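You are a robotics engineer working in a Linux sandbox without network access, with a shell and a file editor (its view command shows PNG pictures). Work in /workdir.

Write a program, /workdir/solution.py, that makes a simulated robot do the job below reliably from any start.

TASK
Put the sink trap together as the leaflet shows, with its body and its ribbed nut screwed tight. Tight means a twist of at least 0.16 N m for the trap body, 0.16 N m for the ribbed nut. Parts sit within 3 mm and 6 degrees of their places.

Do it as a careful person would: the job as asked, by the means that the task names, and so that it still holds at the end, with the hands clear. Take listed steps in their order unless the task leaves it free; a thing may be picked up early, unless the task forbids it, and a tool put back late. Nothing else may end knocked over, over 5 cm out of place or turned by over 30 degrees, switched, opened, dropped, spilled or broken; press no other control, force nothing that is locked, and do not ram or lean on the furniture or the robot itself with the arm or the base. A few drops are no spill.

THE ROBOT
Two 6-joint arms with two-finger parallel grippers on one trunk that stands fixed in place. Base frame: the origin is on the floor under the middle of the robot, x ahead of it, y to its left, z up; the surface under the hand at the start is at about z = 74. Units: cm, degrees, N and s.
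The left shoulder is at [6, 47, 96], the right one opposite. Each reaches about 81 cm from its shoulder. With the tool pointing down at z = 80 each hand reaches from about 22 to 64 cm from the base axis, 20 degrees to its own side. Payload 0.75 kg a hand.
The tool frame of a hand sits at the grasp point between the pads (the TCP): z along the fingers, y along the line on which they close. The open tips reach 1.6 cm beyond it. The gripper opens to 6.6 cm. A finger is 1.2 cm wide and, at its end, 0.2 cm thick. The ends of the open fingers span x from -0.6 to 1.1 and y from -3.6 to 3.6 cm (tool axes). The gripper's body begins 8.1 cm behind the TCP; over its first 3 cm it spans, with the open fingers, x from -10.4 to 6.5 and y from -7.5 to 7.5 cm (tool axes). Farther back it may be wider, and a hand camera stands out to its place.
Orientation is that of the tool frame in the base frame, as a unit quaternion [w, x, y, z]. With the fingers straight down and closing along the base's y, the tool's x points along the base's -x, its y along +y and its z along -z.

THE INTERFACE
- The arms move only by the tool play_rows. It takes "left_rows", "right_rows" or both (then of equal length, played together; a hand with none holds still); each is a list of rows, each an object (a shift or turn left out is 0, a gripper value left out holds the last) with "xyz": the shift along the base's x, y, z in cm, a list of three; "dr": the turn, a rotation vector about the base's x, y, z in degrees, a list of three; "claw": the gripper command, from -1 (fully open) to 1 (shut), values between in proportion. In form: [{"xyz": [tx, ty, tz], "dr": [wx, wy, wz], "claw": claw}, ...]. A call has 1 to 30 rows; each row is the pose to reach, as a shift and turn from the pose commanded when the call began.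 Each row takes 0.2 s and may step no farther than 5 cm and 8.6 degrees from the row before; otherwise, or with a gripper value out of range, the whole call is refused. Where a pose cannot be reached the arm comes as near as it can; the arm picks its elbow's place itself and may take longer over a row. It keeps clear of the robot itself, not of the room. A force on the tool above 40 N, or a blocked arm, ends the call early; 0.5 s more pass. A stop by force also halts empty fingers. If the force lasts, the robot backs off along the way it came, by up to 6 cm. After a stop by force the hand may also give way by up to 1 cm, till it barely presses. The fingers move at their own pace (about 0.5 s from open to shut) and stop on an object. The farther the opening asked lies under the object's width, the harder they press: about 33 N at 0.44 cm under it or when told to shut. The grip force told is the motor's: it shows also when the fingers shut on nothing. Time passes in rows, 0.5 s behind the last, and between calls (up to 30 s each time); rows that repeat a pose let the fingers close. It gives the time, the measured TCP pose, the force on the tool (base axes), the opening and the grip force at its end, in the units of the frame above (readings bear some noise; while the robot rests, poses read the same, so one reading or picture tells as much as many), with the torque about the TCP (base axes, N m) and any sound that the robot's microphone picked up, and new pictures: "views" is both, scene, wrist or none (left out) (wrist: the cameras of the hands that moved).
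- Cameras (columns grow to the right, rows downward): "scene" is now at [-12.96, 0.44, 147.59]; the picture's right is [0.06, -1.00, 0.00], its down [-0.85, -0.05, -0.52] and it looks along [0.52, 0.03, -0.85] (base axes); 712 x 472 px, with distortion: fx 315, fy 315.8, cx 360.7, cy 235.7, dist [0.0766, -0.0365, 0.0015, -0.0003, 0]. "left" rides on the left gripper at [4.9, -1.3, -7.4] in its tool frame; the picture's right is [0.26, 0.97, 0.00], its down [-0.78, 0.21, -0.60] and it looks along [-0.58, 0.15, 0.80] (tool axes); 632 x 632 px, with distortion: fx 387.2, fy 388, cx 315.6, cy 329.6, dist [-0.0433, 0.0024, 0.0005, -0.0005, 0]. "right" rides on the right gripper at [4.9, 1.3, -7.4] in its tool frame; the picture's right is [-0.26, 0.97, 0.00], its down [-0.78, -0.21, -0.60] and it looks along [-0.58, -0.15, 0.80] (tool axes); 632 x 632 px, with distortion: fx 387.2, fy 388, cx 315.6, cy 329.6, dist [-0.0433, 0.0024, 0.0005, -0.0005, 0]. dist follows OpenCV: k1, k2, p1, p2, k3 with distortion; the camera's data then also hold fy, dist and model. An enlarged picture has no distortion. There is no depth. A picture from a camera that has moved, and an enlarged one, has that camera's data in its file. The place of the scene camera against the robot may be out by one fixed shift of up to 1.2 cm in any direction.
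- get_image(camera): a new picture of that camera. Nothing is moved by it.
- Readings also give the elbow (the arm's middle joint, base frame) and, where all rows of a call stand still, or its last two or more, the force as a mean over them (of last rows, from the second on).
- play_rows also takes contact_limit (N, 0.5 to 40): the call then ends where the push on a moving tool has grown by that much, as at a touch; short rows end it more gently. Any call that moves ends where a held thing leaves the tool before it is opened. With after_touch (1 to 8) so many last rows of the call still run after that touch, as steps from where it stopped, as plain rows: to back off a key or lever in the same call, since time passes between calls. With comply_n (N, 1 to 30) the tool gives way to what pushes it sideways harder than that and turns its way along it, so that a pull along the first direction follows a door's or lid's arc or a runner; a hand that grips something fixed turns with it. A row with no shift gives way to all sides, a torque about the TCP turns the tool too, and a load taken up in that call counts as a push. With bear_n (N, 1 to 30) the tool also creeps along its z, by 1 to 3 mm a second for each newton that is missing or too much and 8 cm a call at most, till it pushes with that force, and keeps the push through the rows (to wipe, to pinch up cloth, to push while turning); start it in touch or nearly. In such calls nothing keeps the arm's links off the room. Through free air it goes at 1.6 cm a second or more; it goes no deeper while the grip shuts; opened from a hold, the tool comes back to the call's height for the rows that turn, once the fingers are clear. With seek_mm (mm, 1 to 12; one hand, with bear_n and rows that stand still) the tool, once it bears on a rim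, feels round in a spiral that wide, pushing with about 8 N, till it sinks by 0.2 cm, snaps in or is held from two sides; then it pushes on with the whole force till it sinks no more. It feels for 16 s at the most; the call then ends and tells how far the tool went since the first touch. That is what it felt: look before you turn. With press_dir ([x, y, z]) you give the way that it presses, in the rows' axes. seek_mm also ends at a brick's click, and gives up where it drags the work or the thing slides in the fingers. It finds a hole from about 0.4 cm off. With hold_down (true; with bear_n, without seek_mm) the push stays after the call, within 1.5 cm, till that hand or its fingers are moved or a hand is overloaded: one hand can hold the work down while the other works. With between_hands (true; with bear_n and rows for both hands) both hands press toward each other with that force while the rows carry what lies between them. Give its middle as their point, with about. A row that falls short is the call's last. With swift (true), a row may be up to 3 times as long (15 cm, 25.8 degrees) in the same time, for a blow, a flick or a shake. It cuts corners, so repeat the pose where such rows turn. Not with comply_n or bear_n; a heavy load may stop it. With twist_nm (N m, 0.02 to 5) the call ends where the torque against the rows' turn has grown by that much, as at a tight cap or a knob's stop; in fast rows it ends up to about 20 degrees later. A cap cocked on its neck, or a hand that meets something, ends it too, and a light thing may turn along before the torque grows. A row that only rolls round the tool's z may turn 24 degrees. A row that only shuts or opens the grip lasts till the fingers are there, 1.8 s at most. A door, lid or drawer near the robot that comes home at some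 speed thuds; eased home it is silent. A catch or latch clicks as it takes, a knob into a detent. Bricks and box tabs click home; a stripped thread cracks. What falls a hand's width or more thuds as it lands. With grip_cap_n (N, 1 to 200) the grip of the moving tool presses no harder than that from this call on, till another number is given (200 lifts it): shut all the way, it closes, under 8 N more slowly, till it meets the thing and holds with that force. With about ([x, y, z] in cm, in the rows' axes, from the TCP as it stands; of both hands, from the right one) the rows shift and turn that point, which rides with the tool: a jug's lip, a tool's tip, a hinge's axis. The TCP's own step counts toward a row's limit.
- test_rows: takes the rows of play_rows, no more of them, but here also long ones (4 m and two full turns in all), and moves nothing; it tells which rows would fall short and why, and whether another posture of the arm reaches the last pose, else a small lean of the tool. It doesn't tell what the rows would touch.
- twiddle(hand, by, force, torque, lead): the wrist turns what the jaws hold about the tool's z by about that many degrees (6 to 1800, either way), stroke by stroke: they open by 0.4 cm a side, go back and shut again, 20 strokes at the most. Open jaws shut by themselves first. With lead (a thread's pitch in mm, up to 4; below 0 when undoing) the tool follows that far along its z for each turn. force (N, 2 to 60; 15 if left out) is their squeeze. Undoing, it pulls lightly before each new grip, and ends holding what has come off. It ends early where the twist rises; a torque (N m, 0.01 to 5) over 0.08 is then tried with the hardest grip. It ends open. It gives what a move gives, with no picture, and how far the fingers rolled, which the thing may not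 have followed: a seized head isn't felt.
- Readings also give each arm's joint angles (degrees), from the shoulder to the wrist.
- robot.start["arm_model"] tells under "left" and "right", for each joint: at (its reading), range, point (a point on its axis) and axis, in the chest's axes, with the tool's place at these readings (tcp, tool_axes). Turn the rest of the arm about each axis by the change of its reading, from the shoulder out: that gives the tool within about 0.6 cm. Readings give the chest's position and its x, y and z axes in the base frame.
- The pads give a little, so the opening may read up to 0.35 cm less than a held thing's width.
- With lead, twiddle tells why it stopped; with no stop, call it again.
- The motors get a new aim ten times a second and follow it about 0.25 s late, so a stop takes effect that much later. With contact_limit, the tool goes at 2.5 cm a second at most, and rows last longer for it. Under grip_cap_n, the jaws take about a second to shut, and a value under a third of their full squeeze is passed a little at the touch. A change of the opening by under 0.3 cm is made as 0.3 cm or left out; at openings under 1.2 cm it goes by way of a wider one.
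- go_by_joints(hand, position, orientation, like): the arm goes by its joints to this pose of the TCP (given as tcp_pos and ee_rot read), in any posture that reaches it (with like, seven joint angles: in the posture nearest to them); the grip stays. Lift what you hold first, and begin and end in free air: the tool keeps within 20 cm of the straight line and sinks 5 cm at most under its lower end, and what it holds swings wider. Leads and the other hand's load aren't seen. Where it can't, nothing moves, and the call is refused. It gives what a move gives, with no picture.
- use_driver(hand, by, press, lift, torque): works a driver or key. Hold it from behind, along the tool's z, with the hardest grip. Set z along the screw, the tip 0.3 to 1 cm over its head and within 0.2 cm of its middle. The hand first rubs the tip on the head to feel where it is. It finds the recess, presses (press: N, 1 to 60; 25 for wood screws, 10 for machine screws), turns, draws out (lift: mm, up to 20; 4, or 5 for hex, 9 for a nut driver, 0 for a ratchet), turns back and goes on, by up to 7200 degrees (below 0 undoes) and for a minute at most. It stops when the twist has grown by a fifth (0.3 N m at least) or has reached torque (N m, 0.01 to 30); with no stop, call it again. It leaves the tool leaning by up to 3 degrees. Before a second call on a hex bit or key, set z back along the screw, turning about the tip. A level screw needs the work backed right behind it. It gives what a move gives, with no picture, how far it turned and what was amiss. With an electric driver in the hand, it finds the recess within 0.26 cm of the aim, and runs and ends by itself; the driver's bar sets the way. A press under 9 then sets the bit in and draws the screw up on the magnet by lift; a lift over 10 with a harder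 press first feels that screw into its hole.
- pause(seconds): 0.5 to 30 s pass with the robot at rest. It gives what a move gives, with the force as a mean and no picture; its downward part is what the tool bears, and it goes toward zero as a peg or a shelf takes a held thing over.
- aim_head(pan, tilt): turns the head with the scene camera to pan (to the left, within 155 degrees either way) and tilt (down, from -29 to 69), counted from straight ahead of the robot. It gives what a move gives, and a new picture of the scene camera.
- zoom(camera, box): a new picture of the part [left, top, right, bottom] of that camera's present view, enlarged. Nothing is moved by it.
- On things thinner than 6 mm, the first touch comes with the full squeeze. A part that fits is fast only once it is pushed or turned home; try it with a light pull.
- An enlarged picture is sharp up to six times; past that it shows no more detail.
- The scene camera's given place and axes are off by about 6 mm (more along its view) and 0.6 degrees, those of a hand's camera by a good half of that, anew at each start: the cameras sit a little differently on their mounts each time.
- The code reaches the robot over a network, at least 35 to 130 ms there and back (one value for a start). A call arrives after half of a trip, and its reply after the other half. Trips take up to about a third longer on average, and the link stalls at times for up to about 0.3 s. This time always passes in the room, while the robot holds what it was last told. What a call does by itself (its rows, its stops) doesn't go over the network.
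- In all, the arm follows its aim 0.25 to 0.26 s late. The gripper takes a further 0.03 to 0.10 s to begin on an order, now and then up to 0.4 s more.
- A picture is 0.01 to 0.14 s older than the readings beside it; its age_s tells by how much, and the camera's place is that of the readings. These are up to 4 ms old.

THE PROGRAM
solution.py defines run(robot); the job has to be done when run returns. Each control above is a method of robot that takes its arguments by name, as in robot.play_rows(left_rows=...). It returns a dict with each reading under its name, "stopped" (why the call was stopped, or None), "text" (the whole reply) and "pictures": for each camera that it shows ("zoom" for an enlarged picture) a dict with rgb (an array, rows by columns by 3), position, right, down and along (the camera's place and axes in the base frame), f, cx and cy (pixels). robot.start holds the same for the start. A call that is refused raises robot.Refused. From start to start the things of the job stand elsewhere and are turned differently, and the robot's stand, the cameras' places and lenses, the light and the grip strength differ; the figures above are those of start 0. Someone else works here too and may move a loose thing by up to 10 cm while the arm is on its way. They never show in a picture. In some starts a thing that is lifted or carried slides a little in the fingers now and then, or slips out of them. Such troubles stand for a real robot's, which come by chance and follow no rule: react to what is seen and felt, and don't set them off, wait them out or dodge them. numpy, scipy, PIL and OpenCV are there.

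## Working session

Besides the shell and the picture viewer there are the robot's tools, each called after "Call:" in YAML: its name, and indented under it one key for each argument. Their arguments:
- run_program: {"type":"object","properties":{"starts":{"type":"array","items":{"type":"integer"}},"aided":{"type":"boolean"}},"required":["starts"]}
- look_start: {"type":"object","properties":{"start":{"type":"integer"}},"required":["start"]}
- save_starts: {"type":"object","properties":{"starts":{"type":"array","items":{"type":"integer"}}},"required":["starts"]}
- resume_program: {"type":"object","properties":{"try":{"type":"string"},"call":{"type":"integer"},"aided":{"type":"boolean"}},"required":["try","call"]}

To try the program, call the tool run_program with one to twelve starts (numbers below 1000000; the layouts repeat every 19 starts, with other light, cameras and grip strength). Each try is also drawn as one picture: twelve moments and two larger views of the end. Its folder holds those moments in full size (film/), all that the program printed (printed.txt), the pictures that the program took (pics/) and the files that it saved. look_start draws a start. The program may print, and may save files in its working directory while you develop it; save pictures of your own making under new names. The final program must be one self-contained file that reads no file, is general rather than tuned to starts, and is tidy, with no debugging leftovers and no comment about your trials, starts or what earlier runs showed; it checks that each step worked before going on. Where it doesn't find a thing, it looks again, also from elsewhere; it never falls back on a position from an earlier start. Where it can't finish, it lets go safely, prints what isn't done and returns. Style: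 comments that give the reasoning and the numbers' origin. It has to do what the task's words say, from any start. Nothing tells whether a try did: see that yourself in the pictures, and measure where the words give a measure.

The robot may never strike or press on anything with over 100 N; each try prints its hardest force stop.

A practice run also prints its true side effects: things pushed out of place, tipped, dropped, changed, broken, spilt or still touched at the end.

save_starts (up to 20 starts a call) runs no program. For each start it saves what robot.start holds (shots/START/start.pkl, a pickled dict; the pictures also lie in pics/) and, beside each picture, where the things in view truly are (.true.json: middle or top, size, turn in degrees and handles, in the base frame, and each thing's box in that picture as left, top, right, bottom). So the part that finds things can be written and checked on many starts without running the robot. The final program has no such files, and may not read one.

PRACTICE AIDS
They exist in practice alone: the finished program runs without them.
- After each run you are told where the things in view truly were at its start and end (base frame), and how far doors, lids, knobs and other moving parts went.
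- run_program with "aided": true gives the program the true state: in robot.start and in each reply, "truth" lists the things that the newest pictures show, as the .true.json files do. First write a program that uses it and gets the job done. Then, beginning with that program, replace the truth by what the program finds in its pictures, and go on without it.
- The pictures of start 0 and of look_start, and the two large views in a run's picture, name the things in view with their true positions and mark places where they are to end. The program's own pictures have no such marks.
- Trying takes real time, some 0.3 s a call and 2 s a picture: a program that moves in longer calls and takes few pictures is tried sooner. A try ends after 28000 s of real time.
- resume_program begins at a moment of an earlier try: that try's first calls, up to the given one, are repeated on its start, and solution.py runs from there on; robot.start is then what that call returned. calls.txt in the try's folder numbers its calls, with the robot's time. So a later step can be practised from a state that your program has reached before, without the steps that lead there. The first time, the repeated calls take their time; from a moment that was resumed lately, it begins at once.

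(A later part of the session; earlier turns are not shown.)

```bash
cd /workdir; cat src/i_job.py
```

```text
# ------------------------------------------------------------------------------------------
# The job.
# ------------------------------------------------------------------------------------------
# What each part goes onto, and the heights on that at which it enters and comes to rest.
JOINTS = {BASKET: (BOWL, 5.6, 0.35), SEAL: (BOWL, 5.6, 4.2), BODY: (BOWL, 5.6, 5.5), PIPE: (BODY, 8.0, 5.8),
          WASHER: (PIPE, 8.5, 2.2), NUT: (PIPE, 6.58, 1.9), SOCKET: (PIPE, 8.5, 6.7),
          GRID: (SOCKET, 4.0, 2.42), STOPPER: (GRID, 1.8, 0.25)}
THREADS, PITCH = {BODY: 0.9, NUT: 0.9}, 0.3     # how far the screwed parts sink, and in one turn
# For each ring: the radius of the tube that it goes over, how deep its far side is hooked behind
# that, by how much that side keeps clear on the way down, and how far it is then drawn beyond snug.
HOOKS = {SEAL: (2.5, 0.35, 0.15, 0.03), WASHER: (1.6, 0.2, 0.25, 0.17)}
# The task asks for 0.16 N m.  The roll joint's own friction adds up to 0.05 to the reading, and
# its noise is some 0.02, so a reading of 0.25 is safely tight, and 0.32 is aimed at.
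TIGHT, FIRM = 0.25, 0.32
STROKE = 300        # degrees; the roll joint has 344
TRIES = 8           # for each step; setting a part down to take it anew is one of them


def seat_of(part):
    """The place on its support nearest to where a part is; a screwed one may be on its way down."""
    rest = JOINTS[part.shape][2]
    height = np.clip(part.local[2, 3], rest - THREADS.get(part.shape, 0), rest)
    return pose(height * UP, yaw(bearing(part.local[:3, 0])))


class Job(Hands):
    @property
    def mishaps(self):
        """What ends a step but not the job; a fit with too little to go on raises a ValueError."""
        return Trouble, self.robot.Refused, ValueError

    def support(self, part):
        return self.parts[JOINTS[part.shape][0]]

    def top(self):
        """The point on the trap's axis that is level with its highest part."""
        height = max(apply(part.pose, part.shape.height * UP)[2] for part in self.trap())
        return np.r_[self.parts[BOWL].pose[:2, 3], height]

    def cameras(self, arm):
        return [arm.camera, self.scene if arm.other.parked else arm.other.camera]

    def prepare(self):
        for arm in self.arms:
            arm.settle()
            self.move(arm, arm.by_joints(arm.angles, arm.solve(arm.parking)))
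            arm.parked = True
        self.find_board()
        self.survey()
        for arm in self.arms:
            self.calibrate(arm)
        self.find_board()       # the scene camera's error is known by now, too
        self.survey()
        # Each ring lies on two bars that run along x, 1 cm past it on either side.
        self.bars = [self.parts[ring].pose[:3, 3] + [(x * (ring.radius + 1), y * ring.radius, -0.1)
                                                     for x in np.linspace(-1, 1, 9) for y in (-0.42, 0.42)]
                     for ring in RINGS if self.parts[ring].found]
        self.prepared = True

    def stand(self, bowl):
        """The trap is built where both hands reach it and have room; the bowl is taken there."""
        self.site = bowl.pose[:3, 3]
        best = min(self.places(1.0, -4.2), key=self.site_cost)
        # Moving it is worth a small gain at first, and only a large one once it is loaded.  With the
        # body on, it is too tall and top-heavy to be carried by the bowl.
        gain = self.site_cost(self.site) - self.site_cost(best)
        if not self.parts[BODY].fitted and (lean(bowl.pose) > 3 or gain > (4 if bowl.fitted else 0.7)):
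            goals = spins(pose(best))
            plan = self.plan(bowl, bowl.pose, goals, 0)
            if plan.arm or len(self.trap()) < 2:    # a loaded one that can't be taken is left where it is
                self.site, bowl.fitted = best, len(self.trap()) > 1
                return self.shift(bowl, plan if plan.arm else self.relay(bowl, goals))
        bowl.fitted = True

    def add(self, part):
        """Take a part to the trap, by way of the board if no one grip serves at both ends."""
        support, (_, entry, rest) = self.support(part), JOINTS[part.shape]
        if not self.stuck(part):
            goals = spins(upright(support.pose) @ pose((entry + 0.7 if part.shape in RINGS else rest) * UP))
            lift = self.top()[2] + 2 - goals[0][2, 3]
            if part.shape is PIPE and lean(part.pose) > 45 and part.pose[0, 2] > 0:     # its ends are alike
                part.local = part.local @ pose(PIPE.height * UP, pitch(180))
            plan = self.plan(part, part.pose, goals, lift)
            # A cost of 6 is a grip with 6 mm of room, or at the limit of a joint and rolled as well.
            relay = self.relay(part, goals, lift, plan.cost - 2) if plan.cost > 6 else Plan()
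            if relay.arm:
                return self.shift(part, relay)
            if not plan.arm:
                return self.make_room(part)
            arm = plan.arm
            self.pick(part, plan)
            self.go(arm, pose(lift * UP) @ plan.goal @ inverse(part.local), sinking=True)
            self.observe_from(arm.other, apply(support.pose, support.shape.height * UP))
            (self.hook if part.shape in RINGS else self.insert)(arm, plan.goal)
            self.release(arm, support)
            part.wound = 0.0
            if part.shape is WASHER:
                self.leave_rim(arm, support)
            self.withdraw(arm)
            self.inspect(part, self.cameras(arm))
        # A seal that has stuck on the thread may look like one that is down, so it is always pushed.
        if self.stuck(part) and (part.shape is SEAL or not part.fitted):
            self.coax(part)
        if not part.fitted:
            raise Trouble(f"the {part.shape.name} isn't in its place")

    def make_room(self, part):
        """No hand gets at a part, so the loose one that stands nearest to it is moved away."""
        gaps = {other: gap(other.members, other.pose, skin(part.members, part.pose))
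                for other in self.parts.values() if other.found and not other.fitted and other is not part}
        if min(gaps.values(), default=3) < 3:
            nearest = min(gaps, key=gaps.get)
            return self.shift(nearest, self.relay(nearest))
        if part.thing().middle[0] > self.board[1, 0]:       # behind the board, it may be a drawing on the leaflet
            self.deny(part)
        raise Trouble(f"there is no way to take the {part.shape.name}")

    def stuck(self, part):
        """Is this a ring that is nearly round its tube?  One that hangs beside it is taken up again."""
        middle = apply(part.local, part.shape.middle)
        return (part.shape in RINGS and part.carrier and lean(part.local) < 25
                and length(middle[:2]) < 0.55 and middle[2] < JOINTS[part.shape][1] + 0.45)

    def sight_support(self, views, support, shares=(1, 5)):
        """The trap is loose on the board and its upper parts have play, so a touch shifts them."""
        bowl = self.parts[BOWL]
        for share in shares:
            self.belief.loosen(bowl, [0.07 * share, 0.07 * share, 0, 0, 0, 0])
            if self.sight(views, support, [[0.01, 0.01, 0.01, 0.4 * share, 0.4 * share, 0]], support.local[:3, 3]):
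                return True
        return False

    def aim(self, arm, shares=(1, 5)):
        """Measure the load against the mouth of its support, with both hands' cameras."""
        part, support = arm.load, self.support(arm.load)
        points = apply(support.pose, support.shape.skin)
        views = self.watch(arm, self.cameras(arm), corners(points[points[:, 2] > points[:, 2].max() - 6], 0.5))
        if not views or not self.sight_support(views, support, shares):
            raise Trouble(f"the {part.shape.name} isn't seen over the {support.shape.name}")

    def insert(self, arm, goal):
        """Lower the load into its support.  The tightest fits have 0.5 mm of play, so it may land
        on the rim; then it goes up and tries again, later on a little off the measured axis."""
        part, support, (_, entry, rest) = arm.load, self.support(arm.load), JOINTS[arm.load.shape]

        def mark(height):
            return apply(support.pose, height * UP) + aside

        def sink(height, **options):
            return arm.glide(mark(height), part.local[:3, 3], **options)
        self.aim(arm)
        for aside in [0, 0, *(0.07 * heading(angle) for angle in range(0, 1000, 144))]:
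            axes = turn(swing(goal[:3, 2], support.pose[:3, 2])) @ goal[:3, :3]
            self.move(arm, arm.run_up(pose(mark(entry + 1.3), axes) @ inverse(part.local)), sinking=True)
            sink(entry + 0.25)
            self.aim(arm)
            depth = max(entry - 0.6, rest)
            sink(depth)
            if part.pose[2, 3] < mark(depth)[2] + 0.25:
                # It is only let down, not pressed: the loose trap would rock.
                return sink(rest + 0.1, within=0.1)
        raise Trouble(f"the {part.shape.name} doesn't go in")

    def hook_pose(self, arm, goal):
        """The tool's pose in which a ring is tilted by 8 mm across, its far side down behind the
        tube.  Also that side's inner edge in the tool frame, the way from it to the fingers (which
        is across the arm), and the tilt as a rotation vector."""
        ring, (tube, depth, _, _) = arm.load, HOOKS[arm.load.shape]
        rim = apply(self.support(ring).pose, JOINTS[ring.shape][1] * UP)
        pinched = unit(apply(inverse(ring.local), PINCH) * [1, 1, 0])
        way = np.cross(UP, heading(bearing(rim - arm.shoulder)))
        way *= np.sign(way @ goal[:3, :3] @ pinched)
        tilt = np.degrees(0.4 / tube) * np.cross(way, UP)
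        tool = pose(axes=turn(tilt) @ yaw(bearing(way) - bearing(pinched))) @ inverse(ring.local)
        edge = apply(ring.local, -ring.shape.solids[0].start[:, 0].min() * pinched)
        return pose(rim - tube * way - depth * UP - apply(tool, edge)) @ tool, edge, way, tilt

    def hook(self, arm, goal):
        """A ring has 0.5 mm of play, and a finger inside it.  Its far side is hooked behind the tube
        and drawn snug, which centres it.  Only if it is then seen round the tube is it let go.  That
        finger has to stay over the rim: caught between ring and tube, it would lift the ring off."""
        ring, support, entry = arm.load, self.support(arm.load), JOINTS[arm.load.shape][1]
        _, _, loose, snug = HOOKS[ring.shape]
        for _ in range(4):
            for height in (2.5, 1.3):
                self.aim(arm)
                tool, edge, way, tilt = self.hook_pose(arm, goal)
                hover = pose(height * UP - loose * way) @ tool
                self.move(arm, arm.straight(arm.pose, hover)[:-1] + arm.run_up(hover), sinking=True)
            arm.glide(apply(tool, edge) - loose * way, edge, within=0.05)
            arm.sidestep(apply(tool, edge) + snug * way, edge)
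            tips = skin(fingers_at(arm.width), np.eye(4))
            if ring.shape is SEAL:
                arm.settle()        # or the tool would creep another 2 mm down before it has let go
            else:
                # Small and tall, the washer would jam at this tilt, so it is rocked nearly level,
                # with the fingertips down on the rim.  Its far side is to stay 3.5 mm down.
                free = apply(inverse(ring.local), tips)[:, 2].min()
                vector = (np.clip(0.35 - free, 0.05, 0.4) / 0.8 - 1) * tilt
                level = about(apply(arm.pose, edge), vector) @ arm.pose
                arm.rock(edge, vector, apply(level, tips)[:, 2].min() - apply(support.pose, entry * UP)[2])
            self.aim(arm, shares=(5,))
            over, tips = inverse(support.pose) @ ring.pose, apply(inverse(support.pose) @ arm.pose, tips)
            if (length(over[:2, 3]) < 0.2 and apply(over, ring.shape.skin)[:, 2].min() < entry - 0.12
                    and (ring.shape is WASHER or tips[:, 2].min() > entry + 0.1)):
                return
            self.withdraw(arm, 2.5)
        raise Trouble(f"the {ring.shape.name} doesn't go over the {support.shape.name}")

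    def leave_rim(self, arm, pipe):
        """A fingertip that has borne on the rim can catch there and lift the loose pipe.  So the hand
        looks once it has risen by half the pipe's depth; if need be it goes back and tilts itself free."""
        start, tips = arm.pose, apply(arm.pose, PINCH)
        hinge = unit(np.cross(UP, tips - apply(pipe.pose, PIPE.height * UP)))
        for tilt in (12, 15, 18):
            self.withdraw(arm, 1.1)
            if self.sight_support([self.picture(arm.camera, corners(skin(pipe.members, pipe.pose), 1))], pipe):
                return
            for way in (0, 1, -1, 0):
                self.move(arm, arm.straight(arm.pose, about(tips, way * tilt * hinge) @ start))

    def coax(self, ring):
        """Bring down a ring that has stuck at a slant: the fingertips slide down both sides of the
        tube, one of them onto the ring's high side."""
        support, (_, entry, rest) = self.support(ring), JOINTS[ring.shape]
        width, low = 2 * HOOKS[ring.shape][0] + 0.2, heading(bearing(ring.pose[:3, 2]))
        tips = apply(support.pose, (rest + ring.shape.height + 0.45) * UP)
        tools = [pose(tips - axes @ PINCH, axes) for slant in (10, 20, 30) for side in range(0, 360, 15)
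                 for axes in [yaw(side) @ pitch(-slant) @ DOWN]]
        choices = [(min(lean(ring.local) / 3, 3) * (1 - abs(tool[:3, 1] @ low)) + 2 * (1 + tool[2, 2]), tool, (), tool)
                   for tool in tools]
        under = [part for part in self.trap() if part is not ring]
        _, tool, arm = min(((*Room(self, arm, under, [ring]).best(choices, width, entry - rest + 1), arm)
                            for arm in self.arms), key=lambda choice: choice[0])
        if tool is None:
            raise Trouble(f"there is no way to push the {ring.shape.name} down")

        def sink(height, aside):
            """The lowest corner of the fingertips is 0.45 cm under their middle."""
            self.go(arm, pose(apply(support.pose, (entry + 2.5) * UP) + aside - tips) @ tool, sinking=True)
            self.sight_support([self.picture(camera, corners(skin(ring.members, ring.pose), 3))
                                for camera in self.cameras(arm)], support)
            arm.glide(apply(support.pose, (entry + 0.6) * UP) + aside, PINCH)
            arm.glide(apply(support.pose, (height + 0.45) * UP) + aside, PINCH, within=0.06)
        if arm.other.parked:
            self.observe_from(arm.other, tips)
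        if ring.shape is SEAL and length(ring.local[:2, 3]) > 0.15:
            # Its high side lies on the rim; it comes off that once the low side is flush with the bowl.
            arm.open_to(WIDEST)
            sink(rest - 0.4, 0.2 * low)
            arm.open_to(2 * BOWL.radius - 0.15)
            arm.open_to(WIDEST)
            self.withdraw(arm, 4)
        arm.open_to(width)
        sink(rest + ring.shape.height, 0.04 * low)
        arm.open_to(width + 1.2)
        self.withdraw(arm, entry - rest + 1.5)
        self.inspect(ring, self.cameras(arm))

    def tinted(self, views, ring):
        """A ring's outline is much like that of what it lies against, so its colour has to tell: for
        each view, the share of its core line that looks more like the ring than like its support."""
        support, shares = self.support(ring), []
        expected = np.subtract(TINTS[ring.shape], TINTS[support.shape])
        core = apply(ring.pose, [WALLS[ring.shape] * heading(angle) + ring.shape.middle for angle in range(0, 360, 8)])
        for view in views:
            first, *others = self.in_the_way(view.camera, ring)
            shown = core[first.visible(view, core, others)]
            behind = support.thing().face(view, self.in_the_way(view.camera, support))
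            if len(shown) > 5 and len(behind) > 3:
                tints = view.tints(shown) - view.tint(behind)
                shares.append(np.mean(tint_misfit(tints, expected) < tint_misfit(tints, 0)))
        return shares or [0.0]

    def perch(self, views, part):
        """Measure a part that has stuck on its way in, or hangs on the rim.  Returns if it is there."""
        (_, entry, rest), seat, middle = JOINTS[part.shape], seat_of(part)[:3, :3], part.shape.middle
        lowest = rest - THREADS[part.shape] if part.shape in THREADS else rest + 0.5
        guesses = [pose(height * UP, seat) for height in np.arange(lowest, entry + 0.7, 0.5)]
        slants = (14, 0.1), (26, 0.4), (42, 0.8)        # the steeper it hangs, the farther off the axis
        for (tilt, aside), angle, sunk in itertools.product(slants, range(0, 360, 30), (0, 0.6)):
            guesses.append(about(middle + entry * UP, tilt * heading(angle), aside * heading(angle - 90) - sunk * UP)
                           @ pose(entry * UP, seat))

        def colour():
            return np.mean(self.tinted(views, part)) if part.shape in RINGS else 1.0

        def promise(guess):
            part.local = guess
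            slides = [slide_search(view, part.thing(), self.in_the_way(view.camera, part), 0.25) for view in views]
            return np.mean([found[0][0] if found else 0 for found in slides]) + colour()
        before, outcomes = self.belief.copy(), []
        for guess in sorted(guesses, key=promise)[-6:]:
            self.belief.revert(before)
            if self.measure_from([guess], [0.25, 0.25, 0.3, 5, 5, 10], views, part) and colour() > 0.65:
                matches = [thing.match for view in views for thing in [self.fit(view, part)] if thing]
                outcomes.append((np.mean(matches or [0]) + colour(), self.belief.copy()))
        self.belief.revert(max(outcomes, key=lambda outcome: outcome[0])[1] if outcomes else before)
        return bool(outcomes)

    def inspect(self, part, cameras, leeway=1.0):
        """See whether a part is in its place on the trap, somewhere else on it, or not there."""
        support, (_, entry, rest) = self.support(part), JOINTS[part.shape]
        if part.carrier is not support:
            part.local, part.carrier = pose(rest * UP), support
        part.local, part.found = seat_of(part), True
        region = np.r_[skin(part.members, part.pose), skin(part.members, support.pose @ pose(entry * UP)),
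                       apply(support.pose, support.shape.skin)]
        views = [self.picture(camera, corners(region, 0.8)) for camera in cameras]
        self.sight_support(views, support)
        seated = (self.measure_from([part.local], [0.06, 0.06, 0.15, 1.5, 1.5, 6], views, part)
                  and (part.shape not in RINGS or min(self.tinted(views, part)) > 0.8))
        part.found = seated or self.perch(views, part)
        # The task allows 3 mm and 6 degrees; the rest is left for the measurement.
        miss = inverse(seat_of(part)) @ part.local
        if part.shape in THREADS and part.local[2, 3] < rest:
            leeway *= 2.5       # over its thread it can cock by 11 degrees; the screwing rights it
        part.fitted = part.found and length(miss[:3, 3]) < 0.25 * leeway and lean(miss) < 4.5 * leeway
        if not part.found:
            self.lose(part)

    def bare(self, above, part):
        """From the side, a part may be no more than a line on its support's rim.  In a view from
        above, a support that is bare fits worse with the part than without, by 5 cm of edge or more."""
        support, merits = self.support(part), []
        others = [other.thing() for other in self.parts.values() if other.found and other not in (part, support)]
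        above.pose, (_, doubt, floor) = self.scene.pose, self.doubt(self.scene, support)
        for riders in ([], [(part.shape, part.local)]):
            thing = Thing(support.members + riders, support.pose)
            locate(above, thing, others, 2.5 * doubt + 9 * floor + np.diag([0.04, 0.04, 0.01, 0, 0, 0]))
            merits.append((thing.match - 0.4) * thing.seen)
        return merits[0] > merits[1] + 2

    def review(self, part):
        """After a mishap: has the part got onto the trap, and are the ones before it still on?
        Those were seen in their places before, so only a plain change counts."""
        above = self.picture(self.scene, corners(self.top()[None], 7))
        cameras = [arm.camera for arm in self.arms if self.observe_from(arm, self.top() - 3 * UP)] or [self.scene]
        for camera in cameras:
            self.look_round(self.picture(camera))
        doubtful = [(part, 1.0)] * bool(part.carrier or not part.found)
        doubtful += [(other, 2.5) for other in self.trap()[:0:-1] if other is not part]
        for other, leeway in itertools.takewhile(lambda entry: not entry[0].tight, doubtful):
            self.inspect(other, cameras, leeway)
            if other.found and not self.bare(above, other):
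                break       # whatever is still on the trap shows that the parts under it are, too
            self.lose(other)
        for arm in self.arms:
            self.park(arm)

    def screw(self, part):
        """Turn a part down its thread, stroke by stroke, with the tool upright on its axis."""
        arm = self.arms[np.argmin(self.reaches(part.pose[:3, 3]))]
        tips, rest = PINCH * UP, JOINTS[part.shape][2]

        def over(height, way=1):
            """The grip is 6 mm under the part's top, which leaves the fingertips 13 mm to slide."""
            tool = pose(apply(part.pose, (part.shape.height - 0.6) * UP) + height * UP + tips, DOWN)
            return tool @ pose(axes=yaw(-way * STROKE / 2 - arm.solve(tool)[5] + arm.offset.value[5]))
        arm.open_to(opening(part.shape))
        self.go(arm, over(3))
        self.observe_from(arm.other, apply(part.pose, part.pivot))
        twist = 0.0
        for _ in range(12):     # three turns make four full strokes
            self.inspect(part, self.cameras(arm), 1.4)
            if not part.fitted:
                raise Trouble(f"the {part.shape.name} isn't on its thread")
            # Its height is seen to 1 mm.  If it has sunk farther than it was turned, the thread
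            # doesn't hold it, however firm it feels; turns that didn't sink it don't count.
            sunk = rest - part.local[2, 3]
            part.wound = min(part.wound, sunk + 0.2)
            loose = sunk > part.wound + 0.35
            binds = twist > TIGHT and not loose
            if binds and sunk > THREADS[part.shape] - 0.2:
                break
            way = -1 if binds else 1        # one that binds before it is down is cocked
            self.go(arm, over(2, way), sinking=True)
            arm.glide(apply(over(0, way), tips), tips)
            arm.open_to(0.0)
            if not fits_width(arm, part.shape):
                raise Trouble(f"the fingers didn't get the {part.shape.name}")
            twist = self.draw_up(arm, part) if loose else self.stroke(arm, part, way)
            arm.settle()
            arm.open_to(opening(part.shape))
            self.belief.loosen(self.parts[BOWL], [0.2, 0.2, 0, 0, 0, 0])
            self.withdraw(arm, 2.6)
        else:
            raise Trouble(f"the {part.shape.name} doesn't get tight")
        part.tight = twist
        # At the last the whole trap turns on the board, and the outlet with it.
        body = self.parts[BODY]
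        views = [self.picture(camera, corners(apply(body.pose, BODY.centre)[None], 8)) for camera in self.cameras(arm)]
        self.measure_from([seat_of(body) @ pose(axes=yaw(angle)) for angle in range(-90, 21, 15)],
                          [0.05, 0.05, 0.05, 0.3, 0.3, 6], views, body)
        self.withdraw(arm)

    def draw_up(self, arm, part):
        """A part that came down askew can slide past the start of its thread.  It is pressed flat
        onto its seal, drawn up to 4 mm over that start so that the thread takes it, and let down
        by touch.  Returns the twist, which is none."""
        arm.send([arm.command + arm.push(18)] * 2)
        arm.settle()
        low = apply(arm.pose, PINCH)
        self.withdraw(arm, THREADS[part.shape] + 0.4)
        arm.glide(low, PINCH, within=0.1)
        return 0.0

    def stroke(self, arm, part, way):
        """Turn the gripped part once.  Returns the twist if the thread came to its end, else 0.
        No hand fits under this one to hold the bowl; pressed down with 18 N, its rubber foot
        holds about 0.25 N m, and then slips, so that the thread can't be overtightened."""
        # A weak grip slides down under the push, and fingertips that come to bear on the body can
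        # catch there and lift the trap.  So after 8 mm, besides the thread's lead, the grip is renewed.
        start, floor, twist = arm.read[5], arm.pose[2, 3] - 0.8 - STROKE / 360 * PITCH, 0.0
        step = way * STROKE / 5 * (ROLL + PITCH / 360 * arm.sinking(arm.angles))
        arm.send([arm.command + arm.push(18)] * 2)
        for _ in range(5):
            turned = arm.send([arm.command + step] * 2, twist_nm=0.25 if way > 0 else 0.5)
            if not turned or arm.twist > 0.2 or arm.pose[2, 3] < floor:
                twist = self.tighten(arm, floor) if way > 0 and arm.pose[2, 3] > floor else 0.0
                break
        angle = arm.read[5] - start
        part.local = part.local @ pose(-angle / 360 * PITCH * UP, yaw(-angle))
        part.wound += max(angle, 0) / 360 * PITCH
        return twist

    def tighten(self, arm, floor):
        """Press harder, but well under the stop at 40 N, and tug in steps of 6 degrees; the foot
        creeps away from smaller ones.  Returns the mean of the two highest twists read."""
        arm.settle()
        arm.send([arm.command + arm.push(24)] * 2)
        twists = [0.0, 0.0]
        while (len(twists) < 8 and np.mean(twists[-2:]) < FIRM and arm.read[5] < HIGHEST[5] - 6
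               and arm.pose[2, 3] > floor - 0.2 and arm.send([arm.command + 6 * ROLL])):
            twists = sorted(twists + [arm.twist])
        return float(np.mean(twists[-2:]))

    def left_to_do(self):
        """The steps that remain, in the leaflet's order, as (name, method, part)."""
        bowl = self.parts[BOWL]
        steps = [("stand the bowl", self.stand, bowl)] * (not bowl.fitted or length(bowl.pose[:3, 3] - self.site) > 3)
        for shape in PARTS[1:]:
            part = self.parts[shape]
            steps += [(f"fit the {shape.name}", self.add, part)] * (not part.fitted)
            steps += [(f"screw the {shape.name} tight", self.screw, part)] * (shape in THREADS and not part.tight)
        return steps

    def advance(self, troubled):
        """Look at how things stand, and do the next step."""
        if not self.prepared:
            return self.prepare()
        # The trap leaned under the touches of the last step; by now it stands straight again.
        bowl = self.parts[BOWL]
        if bowl.fitted and 1 < lean(bowl.pose) < 20:
            bowl.local = resting(BOWL, upright(bowl.pose)[:3, :3], bowl.pose[:3, 3])
            self.belief.forget(bowl, [0.4, 0.4, 0.02, 0.1, 0.1, 3])
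        for part in self.trap()[1:]:
            part.local = seat_of(part)
            self.belief.forget(part, [0.02, 0.02, 0.02, 0.7, 0.7, 3], part.local[:3, 3])
        self.survey()
        part = self.left_to_do()[0][2]
        if troubled and part is not bowl and bowl.found:
            self.review(part)
        for _, step, part in self.left_to_do()[:1]:
            # Even a part that isn't needed yet has to be found, or a hand might sweep it away.
            if any(other in (bowl, part) or not other.sought for other in self.missing()):
                self.comb()
            for needed in (bowl, part):
                if not needed.found:
                    raise Trouble(f"the {needed.shape.name} isn't to be found")
            # A part that stands within 2 cm of the trap would soon be out of the hands' reach.
            for other in self.parts.values() if part is not bowl else ():
                if (other.found and not other.carrier and other not in (part, bowl) and not other.shifted
                        and gap([(BOWL, np.eye(4))], bowl.pose, skin(other.members, other.pose)) < 2):
                    other.shifted = True
                    return self.shift(other, self.relay(other))
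            step(part)

    def recover(self):
        for arm in self.arms:
            for anywhere in (False, False, True):
                with contextlib.suppress(*self.mishaps):
                    self.free(arm, anywhere)
                    break

    def work(self):
        tries, troubled = collections.Counter(), False
        while self.left_to_do() and tries[name := self.left_to_do()[0][0]] < TRIES:
            tries[name] += 1
            try:
                self.advance(troubled)
                troubled = False
            except self.mishaps as trouble:
                print(f"To {name}: {trouble}.")
                troubled = True
                if self.board is not None:
                    self.recover()
        for arm in self.arms if self.board is not None else ():
            with contextlib.suppress(*self.mishaps):
                self.park(arm)


def run(robot):
    job = Job(robot)
    job.work()
    if job.left_to_do():
        print("Not done:", ", ".join(name for name, _, _ in job.left_to_do()) + ".")
    else:
        print("The trap is together; the twists read", ", ".join(
            f"{job.parts[shape].tight:.2f} N m at the {shape.name}" for shape in THREADS) + ".")
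```

View /workdir/runs/081_start215/film.png

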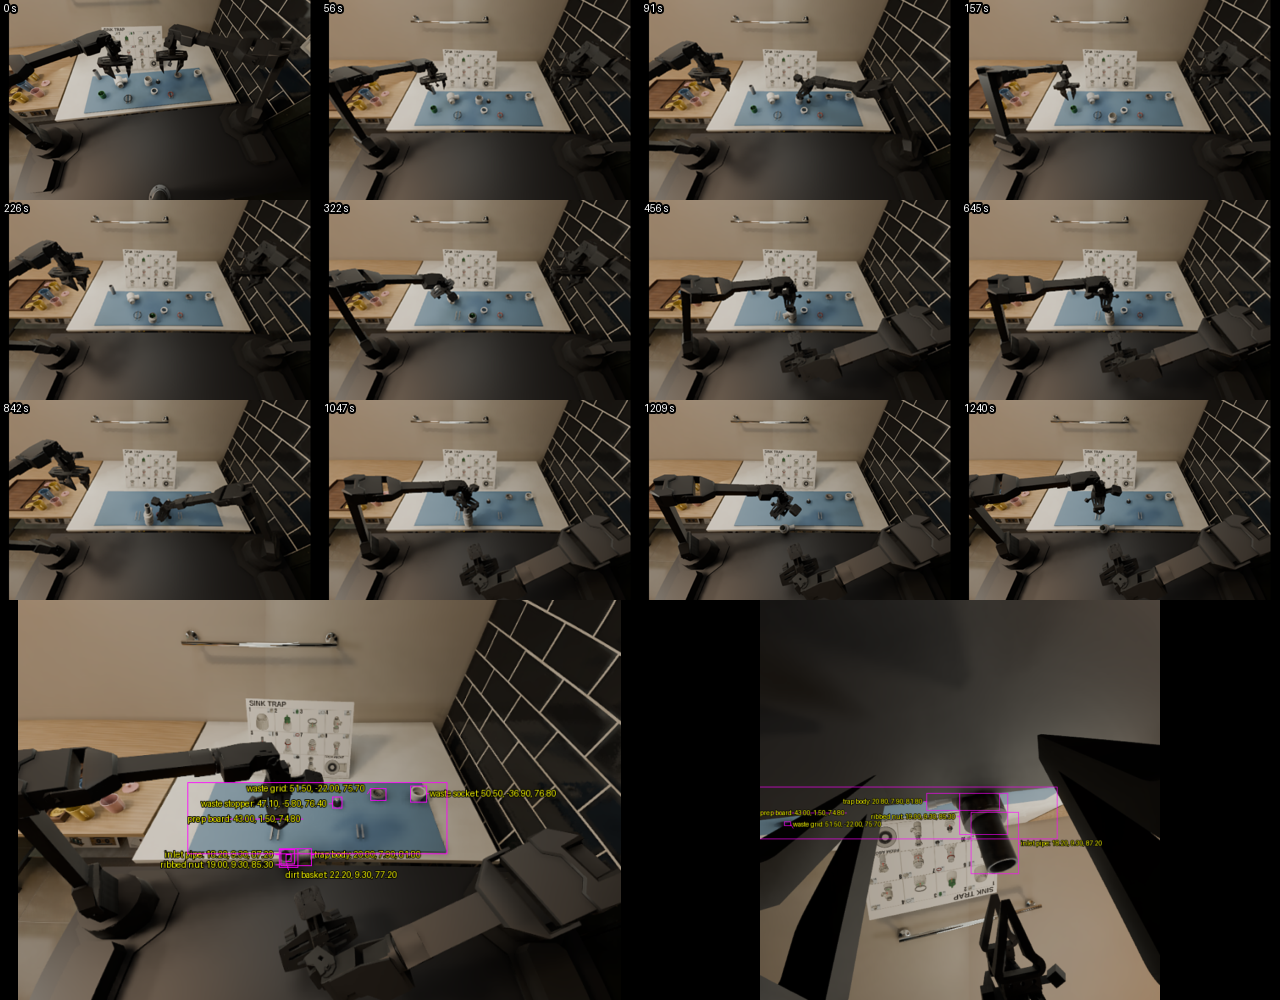

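```bash
cd /workdir; grep -n "INJECT" runs/081_start219/out.txt; grep -n -m1 "TROUBLE" runs/081_start219/out.txt; awk '/INJECT body/{f=1} f{print; n++} n>40{exit}' runs/081_start219/out.txt
```

```text
172:  INJECT body 0.44 0.0 89 body[42.5, 3.1] t1 z80.4 bowl[40.5, 2.7] t0 z74.8
204:  TROUBLE 236 the fingers didn't get the body
  INJECT body 0.44 0.0 89 body[42.5, 3.1] t1 z80.4 bowl[40.5, 2.7] t0 z74.8
     m 216 left bowl - 0.14/14 [0. 0. 0.] rot 0.0 lean 0.4 [40.6   2.99 74.8 ]
     m 216 right bowl + 0.82/24 [ 0.01 -0.02  0.  ] rot 0.1 lean 0.6 [40.6   2.98 74.8 ]
     m 216 left body - 0.25/81 [0. 0. 0.] rot 0.0 lean 0.6 [40.65  2.96 80.3 ]
     m 216 right body - 0.71/48 [0. 0. 0.] rot 0.0 lean 0.6 [40.65  2.96 80.3 ]
     m 216 left body + 0.47/78 [ 0.68  0.15 -0.47] rot 14.7 lean 10.0 [40.8   2.91 79.99]
     m 216 right body + 0.64/55 [ 0.02  0.05 -0.08] rot 2.3 lean 10.2 [40.79  3.   79.91]
     m 216 left body - 0.35/76 [0. 0. 0.] rot 0.0 lean 14.1 [40.22  2.21 79.92]
     m 216 right body + 0.71/47 [0.48 0.11 0.13] rot 12.3 lean 10.4 [40.5   3.02 80.  ]
     m 216 left body - 0.39/80 [0. 0. 0.] rot 0.0 lean 0.6 [40.65  2.96 79.9 ]
     m 216 right body + 0.45/50 [ 0.17  0.16 -0.26] rot 2.0 lean 2.2 [40.74  3.02 79.64]
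     m 216 left body + 0.60/81 [ 0.65  0.11 -0.  ] rot 5.3 lean 10.3 [40.72  2.96 79.86]
     m 216 right body + 0.72/47 [0.02 0.03 0.06] rot 0.3 lean 10.4 [40.73  3.   79.92]
     m 216 left body - 0.33/81 [0. 0. 0.] rot 0.0 lean 0.6 [40.65  2.96 79.4 ]
     m 216 right body + 0.44/58 [0.29 0.17 0.13] rot 16.9 lean 3.9 [40.72  3.02 79.54]
     m 216 left body + 0.55/80 [ 0.63  0.16 -0.01] rot 12.3 lean 10.4 [40.7   2.95 79.85]
     m 216 right body + 0.64/53 [0.01 0.03 0.07] rot 0.3 lean 10.4 [40.71  3.   79.92]
  inspect 216 body True True [-0.17  0.05  5.2 ] lean 9.8 body[42.7, 3.3] t10 z78.8 bowl[40.5, 2.7] t0 z74.8
== screw the body tight  t 363.6 n 217 (call 217)
     m 224 scene bowl + 0.79/20 [-0.01 -0.04  0.  ] rot 0.1 lean 0.7 [40.6   2.94 74.8 ]
     m 224 scene pipe + 0.63/29 [-0.    0.01 -0.  ] rot 0.0 lean 0.1 [53.5   3.31 74.8 ]
     m 224 scene washer + 0.71/28 [-0.01 -0.01  0.  ] rot 0.0 lean 1.2 [ 34.69 -18.45  75.54]
     m 224 scene nut + 0.77/47 [-0.01  0.    0.  ] rot 0.0 lean 0.1 [33.96 -5.13 74.8 ]
     m 224 scene socket + 0.70/66 [ 0. -0.  0.] rot 0.0 lean 0.1 [ 35.74 -41.23  74.81]
     m 224 scene grid + 0.77/50 [ 0.01 -0.   -0.  ] rot 0.3 lean 0.1 [ 34.93 -29.82  74.79]
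     m 224 scene stopper + 0.74/35 [-0.01  0.   -0.  ] rot 0.0 lean 0.0 [ 49.45 -10.73  74.79]
     m 230 left bowl + 0.55/21 [ 0.01 -0.02 -0.  ] rot 0.3 lean 0.5 [40.63  2.93 74.8 ]
     m 230 right bowl + 0.80/23 [-0.01  0.    0.  ] rot 0.1 lean 0.5 [40.62  2.93 74.8 ]
     m 230 left body - 0.18/81 [0. 0. 0.] rot 0.0 lean 0.5 [40.66  2.91 80.  ]
     m 230 right body + 0.42/50 [-0.05 -0.1  -0.2 ] rot 2.1 lean 2.3 [40.5   2.87 79.79]
  inspect 230 body True True [-0.13 -0.02  4.99] lean 1.7 body[42.7, 3.3] t10 z78.8 bowl[40.5, 2.7] t0 z74.8
    glide 235 False 0,-0,-185(|2) 2,-1,-116(-10|3) -5,-4,-69(-10|4) -25,-13,-58(8|11) -19,-14,-57(31|14)
  TROUBLE 236 the fingers didn't get the body
== screw the body tight (again)  t 410.3 n 243 (call 243)
     m 250 scene bowl - 0.18/18 [0. 0. 0.] rot 0.0 lean 0.6 [40.6   2.92 74.8 ]
     m 250 scene pipe + 0.56/29 [ 0. -0. -0.] rot 0.0 lean 0.1 [53.51  3.31 74.8 ]
     m 250 scene washer + 0.71/28 [-0. -0.  0.] rot 0.0 lean 1.3 [ 34.7  -18.45  75.54]
     m 250 scene nut + 0.77/47 [-0.  0.  0.] rot 0.0 lean 0.1 [33.97 -5.13 74.8 ]
     m 250 scene socket + 0.70/66 [-0.  0.  0.] rot 0.0 lean 0.1 [ 35.76 -41.23  74.81]
     m 250 scene grid + 0.77/50 [ 0. -0. -0.] rot 0.3 lean 0.1 [ 34.95 -29.82  74.79]
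     m 250 scene stopper + 0.73/35 [-0.  0. -0.] rot 0.0 lean 0.0 [ 49.46 -10.73  74.79]
```

```bash
cd /workdir; grep -n "def site_cost" -A22 src/*.py; grep -n "def places" -A14 src/*.py; grep -n "def find_board" -A32 src/*.py; grep -n "def withdraw" -A14 src/*.py;  grep -n "def glide" -A45 src/e_arm.py; grep -n "def push" -A10 src/e_arm.py; grep -n "def run_up" -A14 src/e_arm.py; grep -n "def sidestep" -A18 src/e_arm.py
```

```text
src/g_plan.py:191:    def site_cost(self, place):
src/g_plan.py-192-        """How poor a place is for building the trap.  An upright hand reaches the nut up to 57 cm
src/g_plan.py-193-        from its shoulder, a slanted one the top up to 63; a hand needs some 9 cm beside the trap."""
src/g_plan.py-194-        parts, bars = self.elbow_room(place, self.parts[BOWL])
src/g_plan.py-195-        reaches = self.reaches(place)
src/g_plan.py-196-        return (np.square(np.maximum(reaches - 54, 0)).sum() / 25 + 5 * max(reaches.min() - 56.5, 0)
src/g_plan.py-197-                + np.square(np.maximum(9 - parts, 0)).sum() / 5 + 5 * np.maximum(4.5 - bars, 0).sum()
src/g_plan.py-198-                + 100 * (parts < 4).sum())
src/g_plan.py-199-
src/g_plan.py-200-    def clearings(self, part):
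src/g_plan.py-201-        """Poses in which a part can be set down, with room round it and well within reach."""
src/g_plan.py-202-        def crowding(place):
src/g_plan.py-203-            parts, bars = self.elbow_room(place, part)
src/g_plan.py-204-            room = np.r_[parts, bars + 2, length((place - self.site)[:2]) - 5].min() - part.shape.size
src/g_plan.py-205-            return 3 * max(0, 4 - room)
src/g_plan.py-206-        free = [(crowding(place), self.reaches(place), place) for place in self.places(2.5, -1.5 - part.shape.size)]
src/g_plan.py-207-        places = []
src/g_plan.py-208-        for whose in ([0], [1], [0, 1]) * 2:        # 44 cm from a shoulder is the most comfortable
src/g_plan.py-209-            cost, _, place = min(free, key=lambda entry: entry[0] + np.abs(entry[1][whose] - 44).max() / 6)
src/g_plan.py-210-            free = [entry for entry in free if length(entry[2] - place) > 5]
src/g_plan.py-211-            places.append((cost, place))
src/g_plan.py-212-        # It is stood upright or laid down; then it is easiest to stand up with its top towards the arm.
src/g_plan.py-213-        # One that is upside down can only be laid across the arm.
src/f_world.py:169:    def places(self, step, margin):
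src/f_world.py-170-        """Points step apart all over the board and a margin round it."""
src/f_world.py-171-        xs, ys = (np.linspace(low - margin, high + margin, int((high - low + 2 * margin) / step) + 2)
src/f_world.py-172-                  for low, high in self.board.T)
src/f_world.py-173-        return np.array([(x, y, BOARD) for x in xs for y in ys])
src/f_world.py-174-
src/f_world.py-175-    def tiles(self):
src/f_world.py-176-        """Four enlarged views that cover the board, and overlap by more than any part's size."""
src/f_world.py-177-        x, y = self.board.mean(0)
src/f_world.py-178-        return [self.picture(self.scene, np.array([(x + dx, y + along + dy, z) for dy in (-17, 17)
src/f_world.py-179-                                                   for dx, z in ((-21, TABLE), (21, TABLE + 6))]))
src/f_world.py-180-                for along in (-33, -11, 11, 33)]
src/f_world.py-181-
src/f_world.py-182-    def trap(self):
src/f_world.py-183-        return [part for part in self.parts.values() if part.fitted]
src/f_world.py:148:    def find_board(self):
src/f_world.py-149-        """The board is the rectangle of its size that is bluest inside its rim against outside."""
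src/f_world.py-150-        view = self.picture(self.scene)
src/f_world.py-151-        ground = np.stack(np.meshgrid(np.arange(10, 90, 0.5), np.arange(-70, 70, 0.5), [BOARD],
src/f_world.py-152-                                      indexing="ij"), -1)[:, :, 0]
src/f_world.py-153-        pixels = view.project(ground.reshape(-1, 3)).reshape(*ground.shape[:2], 2).astype(np.float32)
src/f_world.py-154-        colour = np.log(cv2.remap(view.rgb, pixels, None, cv2.INTER_LINEAR) + 10.0)
src/f_world.py-155-        sizes = [(2 * BOARD_SIZE[::-1] + more).astype(int) for more in (-7, 1, 9)]      # bands of 2 cm
src/f_world.py-156-        sums = [cv2.boxFilter(colour[..., 2] - colour[..., 0], -1, size.tolist(), normalize=False)
src/f_world.py-157-                for size in sizes]
src/f_world.py-158-        inside, outside = np.diff(sums, axis=0) / np.diff(np.prod(sizes, axis=1))[:, None, None]
src/f_world.py-159-        best = np.unravel_index(np.argmax(inside - outside), inside.shape)
src/f_world.py-160-        if (inside - outside)[best] < 0.1:      # the board gives about 0.3
src/f_world.py-161-            raise Trouble("the board isn't to be seen")
src/f_world.py-162-        self.board = ground[best][:2] + np.outer([-0.5, 0.5], BOARD_SIZE)
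src/f_world.py-163-
src/f_world.py-164-    def level(self, points, margin=0.0):
src/f_world.py-165-        """The height of what lies under some points: the board, taken wider by margin, or the table."""
src/f_world.py-166-        over = np.all((points[..., :2] > self.board[0] - margin) & (points[..., :2] < self.board[1] + margin), -1)
src/f_world.py-167-        return np.where(over, BOARD, TABLE)
src/f_world.py-168-
src/f_world.py-169-    def places(self, step, margin):
src/f_world.py-170-        """Points step apart all over the board and a margin round it."""
src/f_world.py-171-        xs, ys = (np.linspace(low - margin, high + margin, int((high - low + 2 * margin) / step) + 2)
src/f_world.py-172-                  for low, high in self.board.T)
src/f_world.py-173-        return np.array([(x, y, BOARD) for x in xs for y in ys])
src/f_world.py-174-
src/f_world.py-175-    def tiles(self):
src/f_world.py-176-        """Four enlarged views that cover the board, and overlap by more than any part's size."""
src/f_world.py-177-        x, y = self.board.mean(0)
src/f_world.py-178-        return [self.picture(self.scene, np.array([(x + dx, y + along + dy, z) for dy in (-17, 17)
src/f_world.py-179-                                                   for dx, z in ((-21, TABLE), (21, TABLE + 6))]))
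src/f_world.py-180-                for along in (-33, -11, 11, 33)]
src/h_hands.py:49:    def withdraw(self, arm, height=None):
src/h_hands.py-50-        """Rise straight up: by a height, or till the hand and its load are over all beside them."""
src/h_hands.py-51-        if height is None:
src/h_hands.py-52-            lowest = skin(fingers_at(arm.width) + self.load_of(arm), arm.pose)[:, 2].min()
src/h_hands.py-53-            points = Room(self, arm).points
src/h_hands.py-54-            beside = points[np.linalg.norm((points - apply(arm.pose, PINCH))[:, :2], axis=1) < 4.5]
src/h_hands.py-55-            height = np.clip(beside[:, 2].max(initial=0) + 1.2 - lowest, 2, 11)
src/h_hands.py-56-        self.move(arm, arm.straight(arm.pose, pose(height * UP) @ arm.pose))
src/h_hands.py-57-
src/h_hands.py-58-    def observe_from(self, arm, point):
src/h_hands.py-59-        """Put an idle hand's camera where it sees a point from the side, as nearly across the other
src/h_hands.py-60-        camera's view as may be.  A hand that turns over the point sweeps a circle of 13 cm."""
src/h_hands.py-61-        room, choices = Room(self, arm), []
src/h_hands.py-62-        # The point is to show 10 degrees under the picture's middle, below the fingers.
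src/h_hands.py-63-        ray = arm.camera.local[:3, :3] @ unit([0, 0.18, 1])
190:    def glide(self, goal, point, within=0.03):
191-        """Sink in steps till a point of the tool frame is at goal, steering sideways on the way.
192-        Returns False if the tool comes to bear on something before."""
193-        free = np.clip(self.force[2], 4, 6)         # what the joints' friction alone reads as
194-        for _ in range(30):
195-            here = apply(self.pose, point)
196-            miss = goal - here
197-            if miss[2] > -0.08:
198-                return True
199-            outward = heading(self.angles[0])
200-            across = np.cross(UP, outward)
201-            sideways = miss @ across * (abs(miss @ across) > within)
202-            # Outward it is steered by the elbow, which answers at once only while it is turning.
203-            gain = 0.7 * min(1.0, abs(self.sinking(self.angles)[2]) / 0.8)
204-            step = gain * (miss @ outward) * outward + sideways * across
205-            step[2] = min(max(miss[2], np.clip(0.4 * miss[2], -1.0, -0.25)), -0.12)
206-            # The waist rests amid its friction; a brief extra shift takes it to the edge and over.
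207-            nudge = across * np.sign(sideways) * self.slack
208-            step = self.as_read(step)
209-            self.shift([0.5 * step + nudge, step + nudge, step + nudge, step])
210-            overshoot = ((apply(self.pose, point) - here) @ across - sideways) * np.sign(sideways)
211-            self.slack = float(np.clip(self.slack - 0.25 * overshoot, 0.03, 0.25))
212-            if self.stopped or self.behind() > (0.15 if self.force[2] > free + 4 else 0.8):
213-                break
214-        return False
215-
216-    def sidestep(self, goal, point):
217-        """Shift on the level till a point of the tool frame is at goal, or just past it."""
218-        way = unit((goal - apply(self.pose, point)) * [1, 1, 0])
219-        for _ in range(6):
220-            miss = (goal - apply(self.pose, point)) @ way
221-            if miss < 0.04:
222-                break
223-            step, nudge = self.as_read(0.8 * miss * way), self.slack * way
224-            self.shift([0.5 * step + nudge, step + nudge, step + nudge, step])
225-
226-    def rock(self, point, vector, drop):
227-        """Turn slowly about a point of the tool frame while that sinks a little.  The command is
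228-        only added to, since coming to it anew would put the tool up to 3 mm off in height."""
229-        start = self.pose
230-        path = np.array([self.solve(about(apply(start, point), share * vector, -share * drop * UP) @ start)
231-                         for share in np.linspace(0.05, 1, 20)]) - self.angles
232-        nudge = (self.lead(self.read, np.sign(path[-1])) - self.lead(self.read, 0)) * MIRRORED
233-        self.send([*(self.command + path + nudge), self.command + path[-1] + nudge, self.command + path[-1]])
234-
235-    def push(self, force):
235:    def push(self, force):
236-        """What the command needs on top to press the upright tool down with a force.  Shoulder
237-        and elbow give 4.6 and 4 N m for each degree by which they are held back."""
238-        levers = np.degrees(self.jacobian(self.angles, self.pose[:3, 3])[2]) / 100
239-        return -force * levers * [0, 1 / 4.6, 1 / 4.0, 0, 0, 0]
240-
241-    def by_joints(self, start, end):
242-        """A path that turns all joints evenly, starting and ending gently."""
243-        far = length(self.tool(end)[:3, 3] - self.tool(start)[:3, 3])
244-        count = int(max(far / 2.2, np.abs(end - start).max() / 4.5)) + 2
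245-        return [start + (end - start) * (1 - np.cos(np.pi * i / count)) / 2 for i in range(1, count + 1)]
168:    def run_up(self, tool):
169-        """The end of a path that arrives with the joints already turning as they do in sinking."""
170-        end = self.solve(tool)
171-        back = np.clip(5 * self.sinking(end), -0.6, 0.6)
172-        return [end - back * share for share in (1, 1, 0.67, 0.33, 0)]
173-
174-    def shift(self, steps, **options):
175-        """Rows that only shift: they scatter by 0.3 mm, rows that also turn by three times that."""
176-        self.command = self.solve(pose(steps[-1]) @ self.tool(self.command))
177-        self.play([{"xyz": [float(x) for x in step]} for step in steps], **options)
178-
179-    def as_read(self, step):
180-        """The shift that has to be commanded for a true one."""
181-        change = np.linalg.solve(self.jacobian(self.angles, self.pose[:3, 3]), np.r_[step, 0, 0, 0])
182-        return (self.jacobian(self.read, self.read_pose[:3, 3]) @ change)[:3]
216:    def sidestep(self, goal, point):
217-        """Shift on the level till a point of the tool frame is at goal, or just past it."""
218-        way = unit((goal - apply(self.pose, point)) * [1, 1, 0])
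219-        for _ in range(6):
220-            miss = (goal - apply(self.pose, point)) @ way
221-            if miss < 0.04:
222-                break
223-            step, nudge = self.as_read(0.8 * miss * way), self.slack * way
224-            self.shift([0.5 * step + nudge, step + nudge, step + nudge, step])
225-
226-    def rock(self, point, vector, drop):
227-        """Turn slowly about a point of the tool frame while that sinks a little.  The command is
228-        only added to, since coming to it anew would put the tool up to 3 mm off in height."""
229-        start = self.pose
230-        path = np.array([self.solve(about(apply(start, point), share * vector, -share * drop * UP) @ start)
231-                         for share in np.linspace(0.05, 1, 20)]) - self.angles
232-        nudge = (self.lead(self.read, np.sign(path[-1])) - self.lead(self.read, 0)) * MIRRORED
233-        self.send([*(self.command + path + nudge), self.command + path[-1] + nudge, self.command + path[-1]])
234-
```

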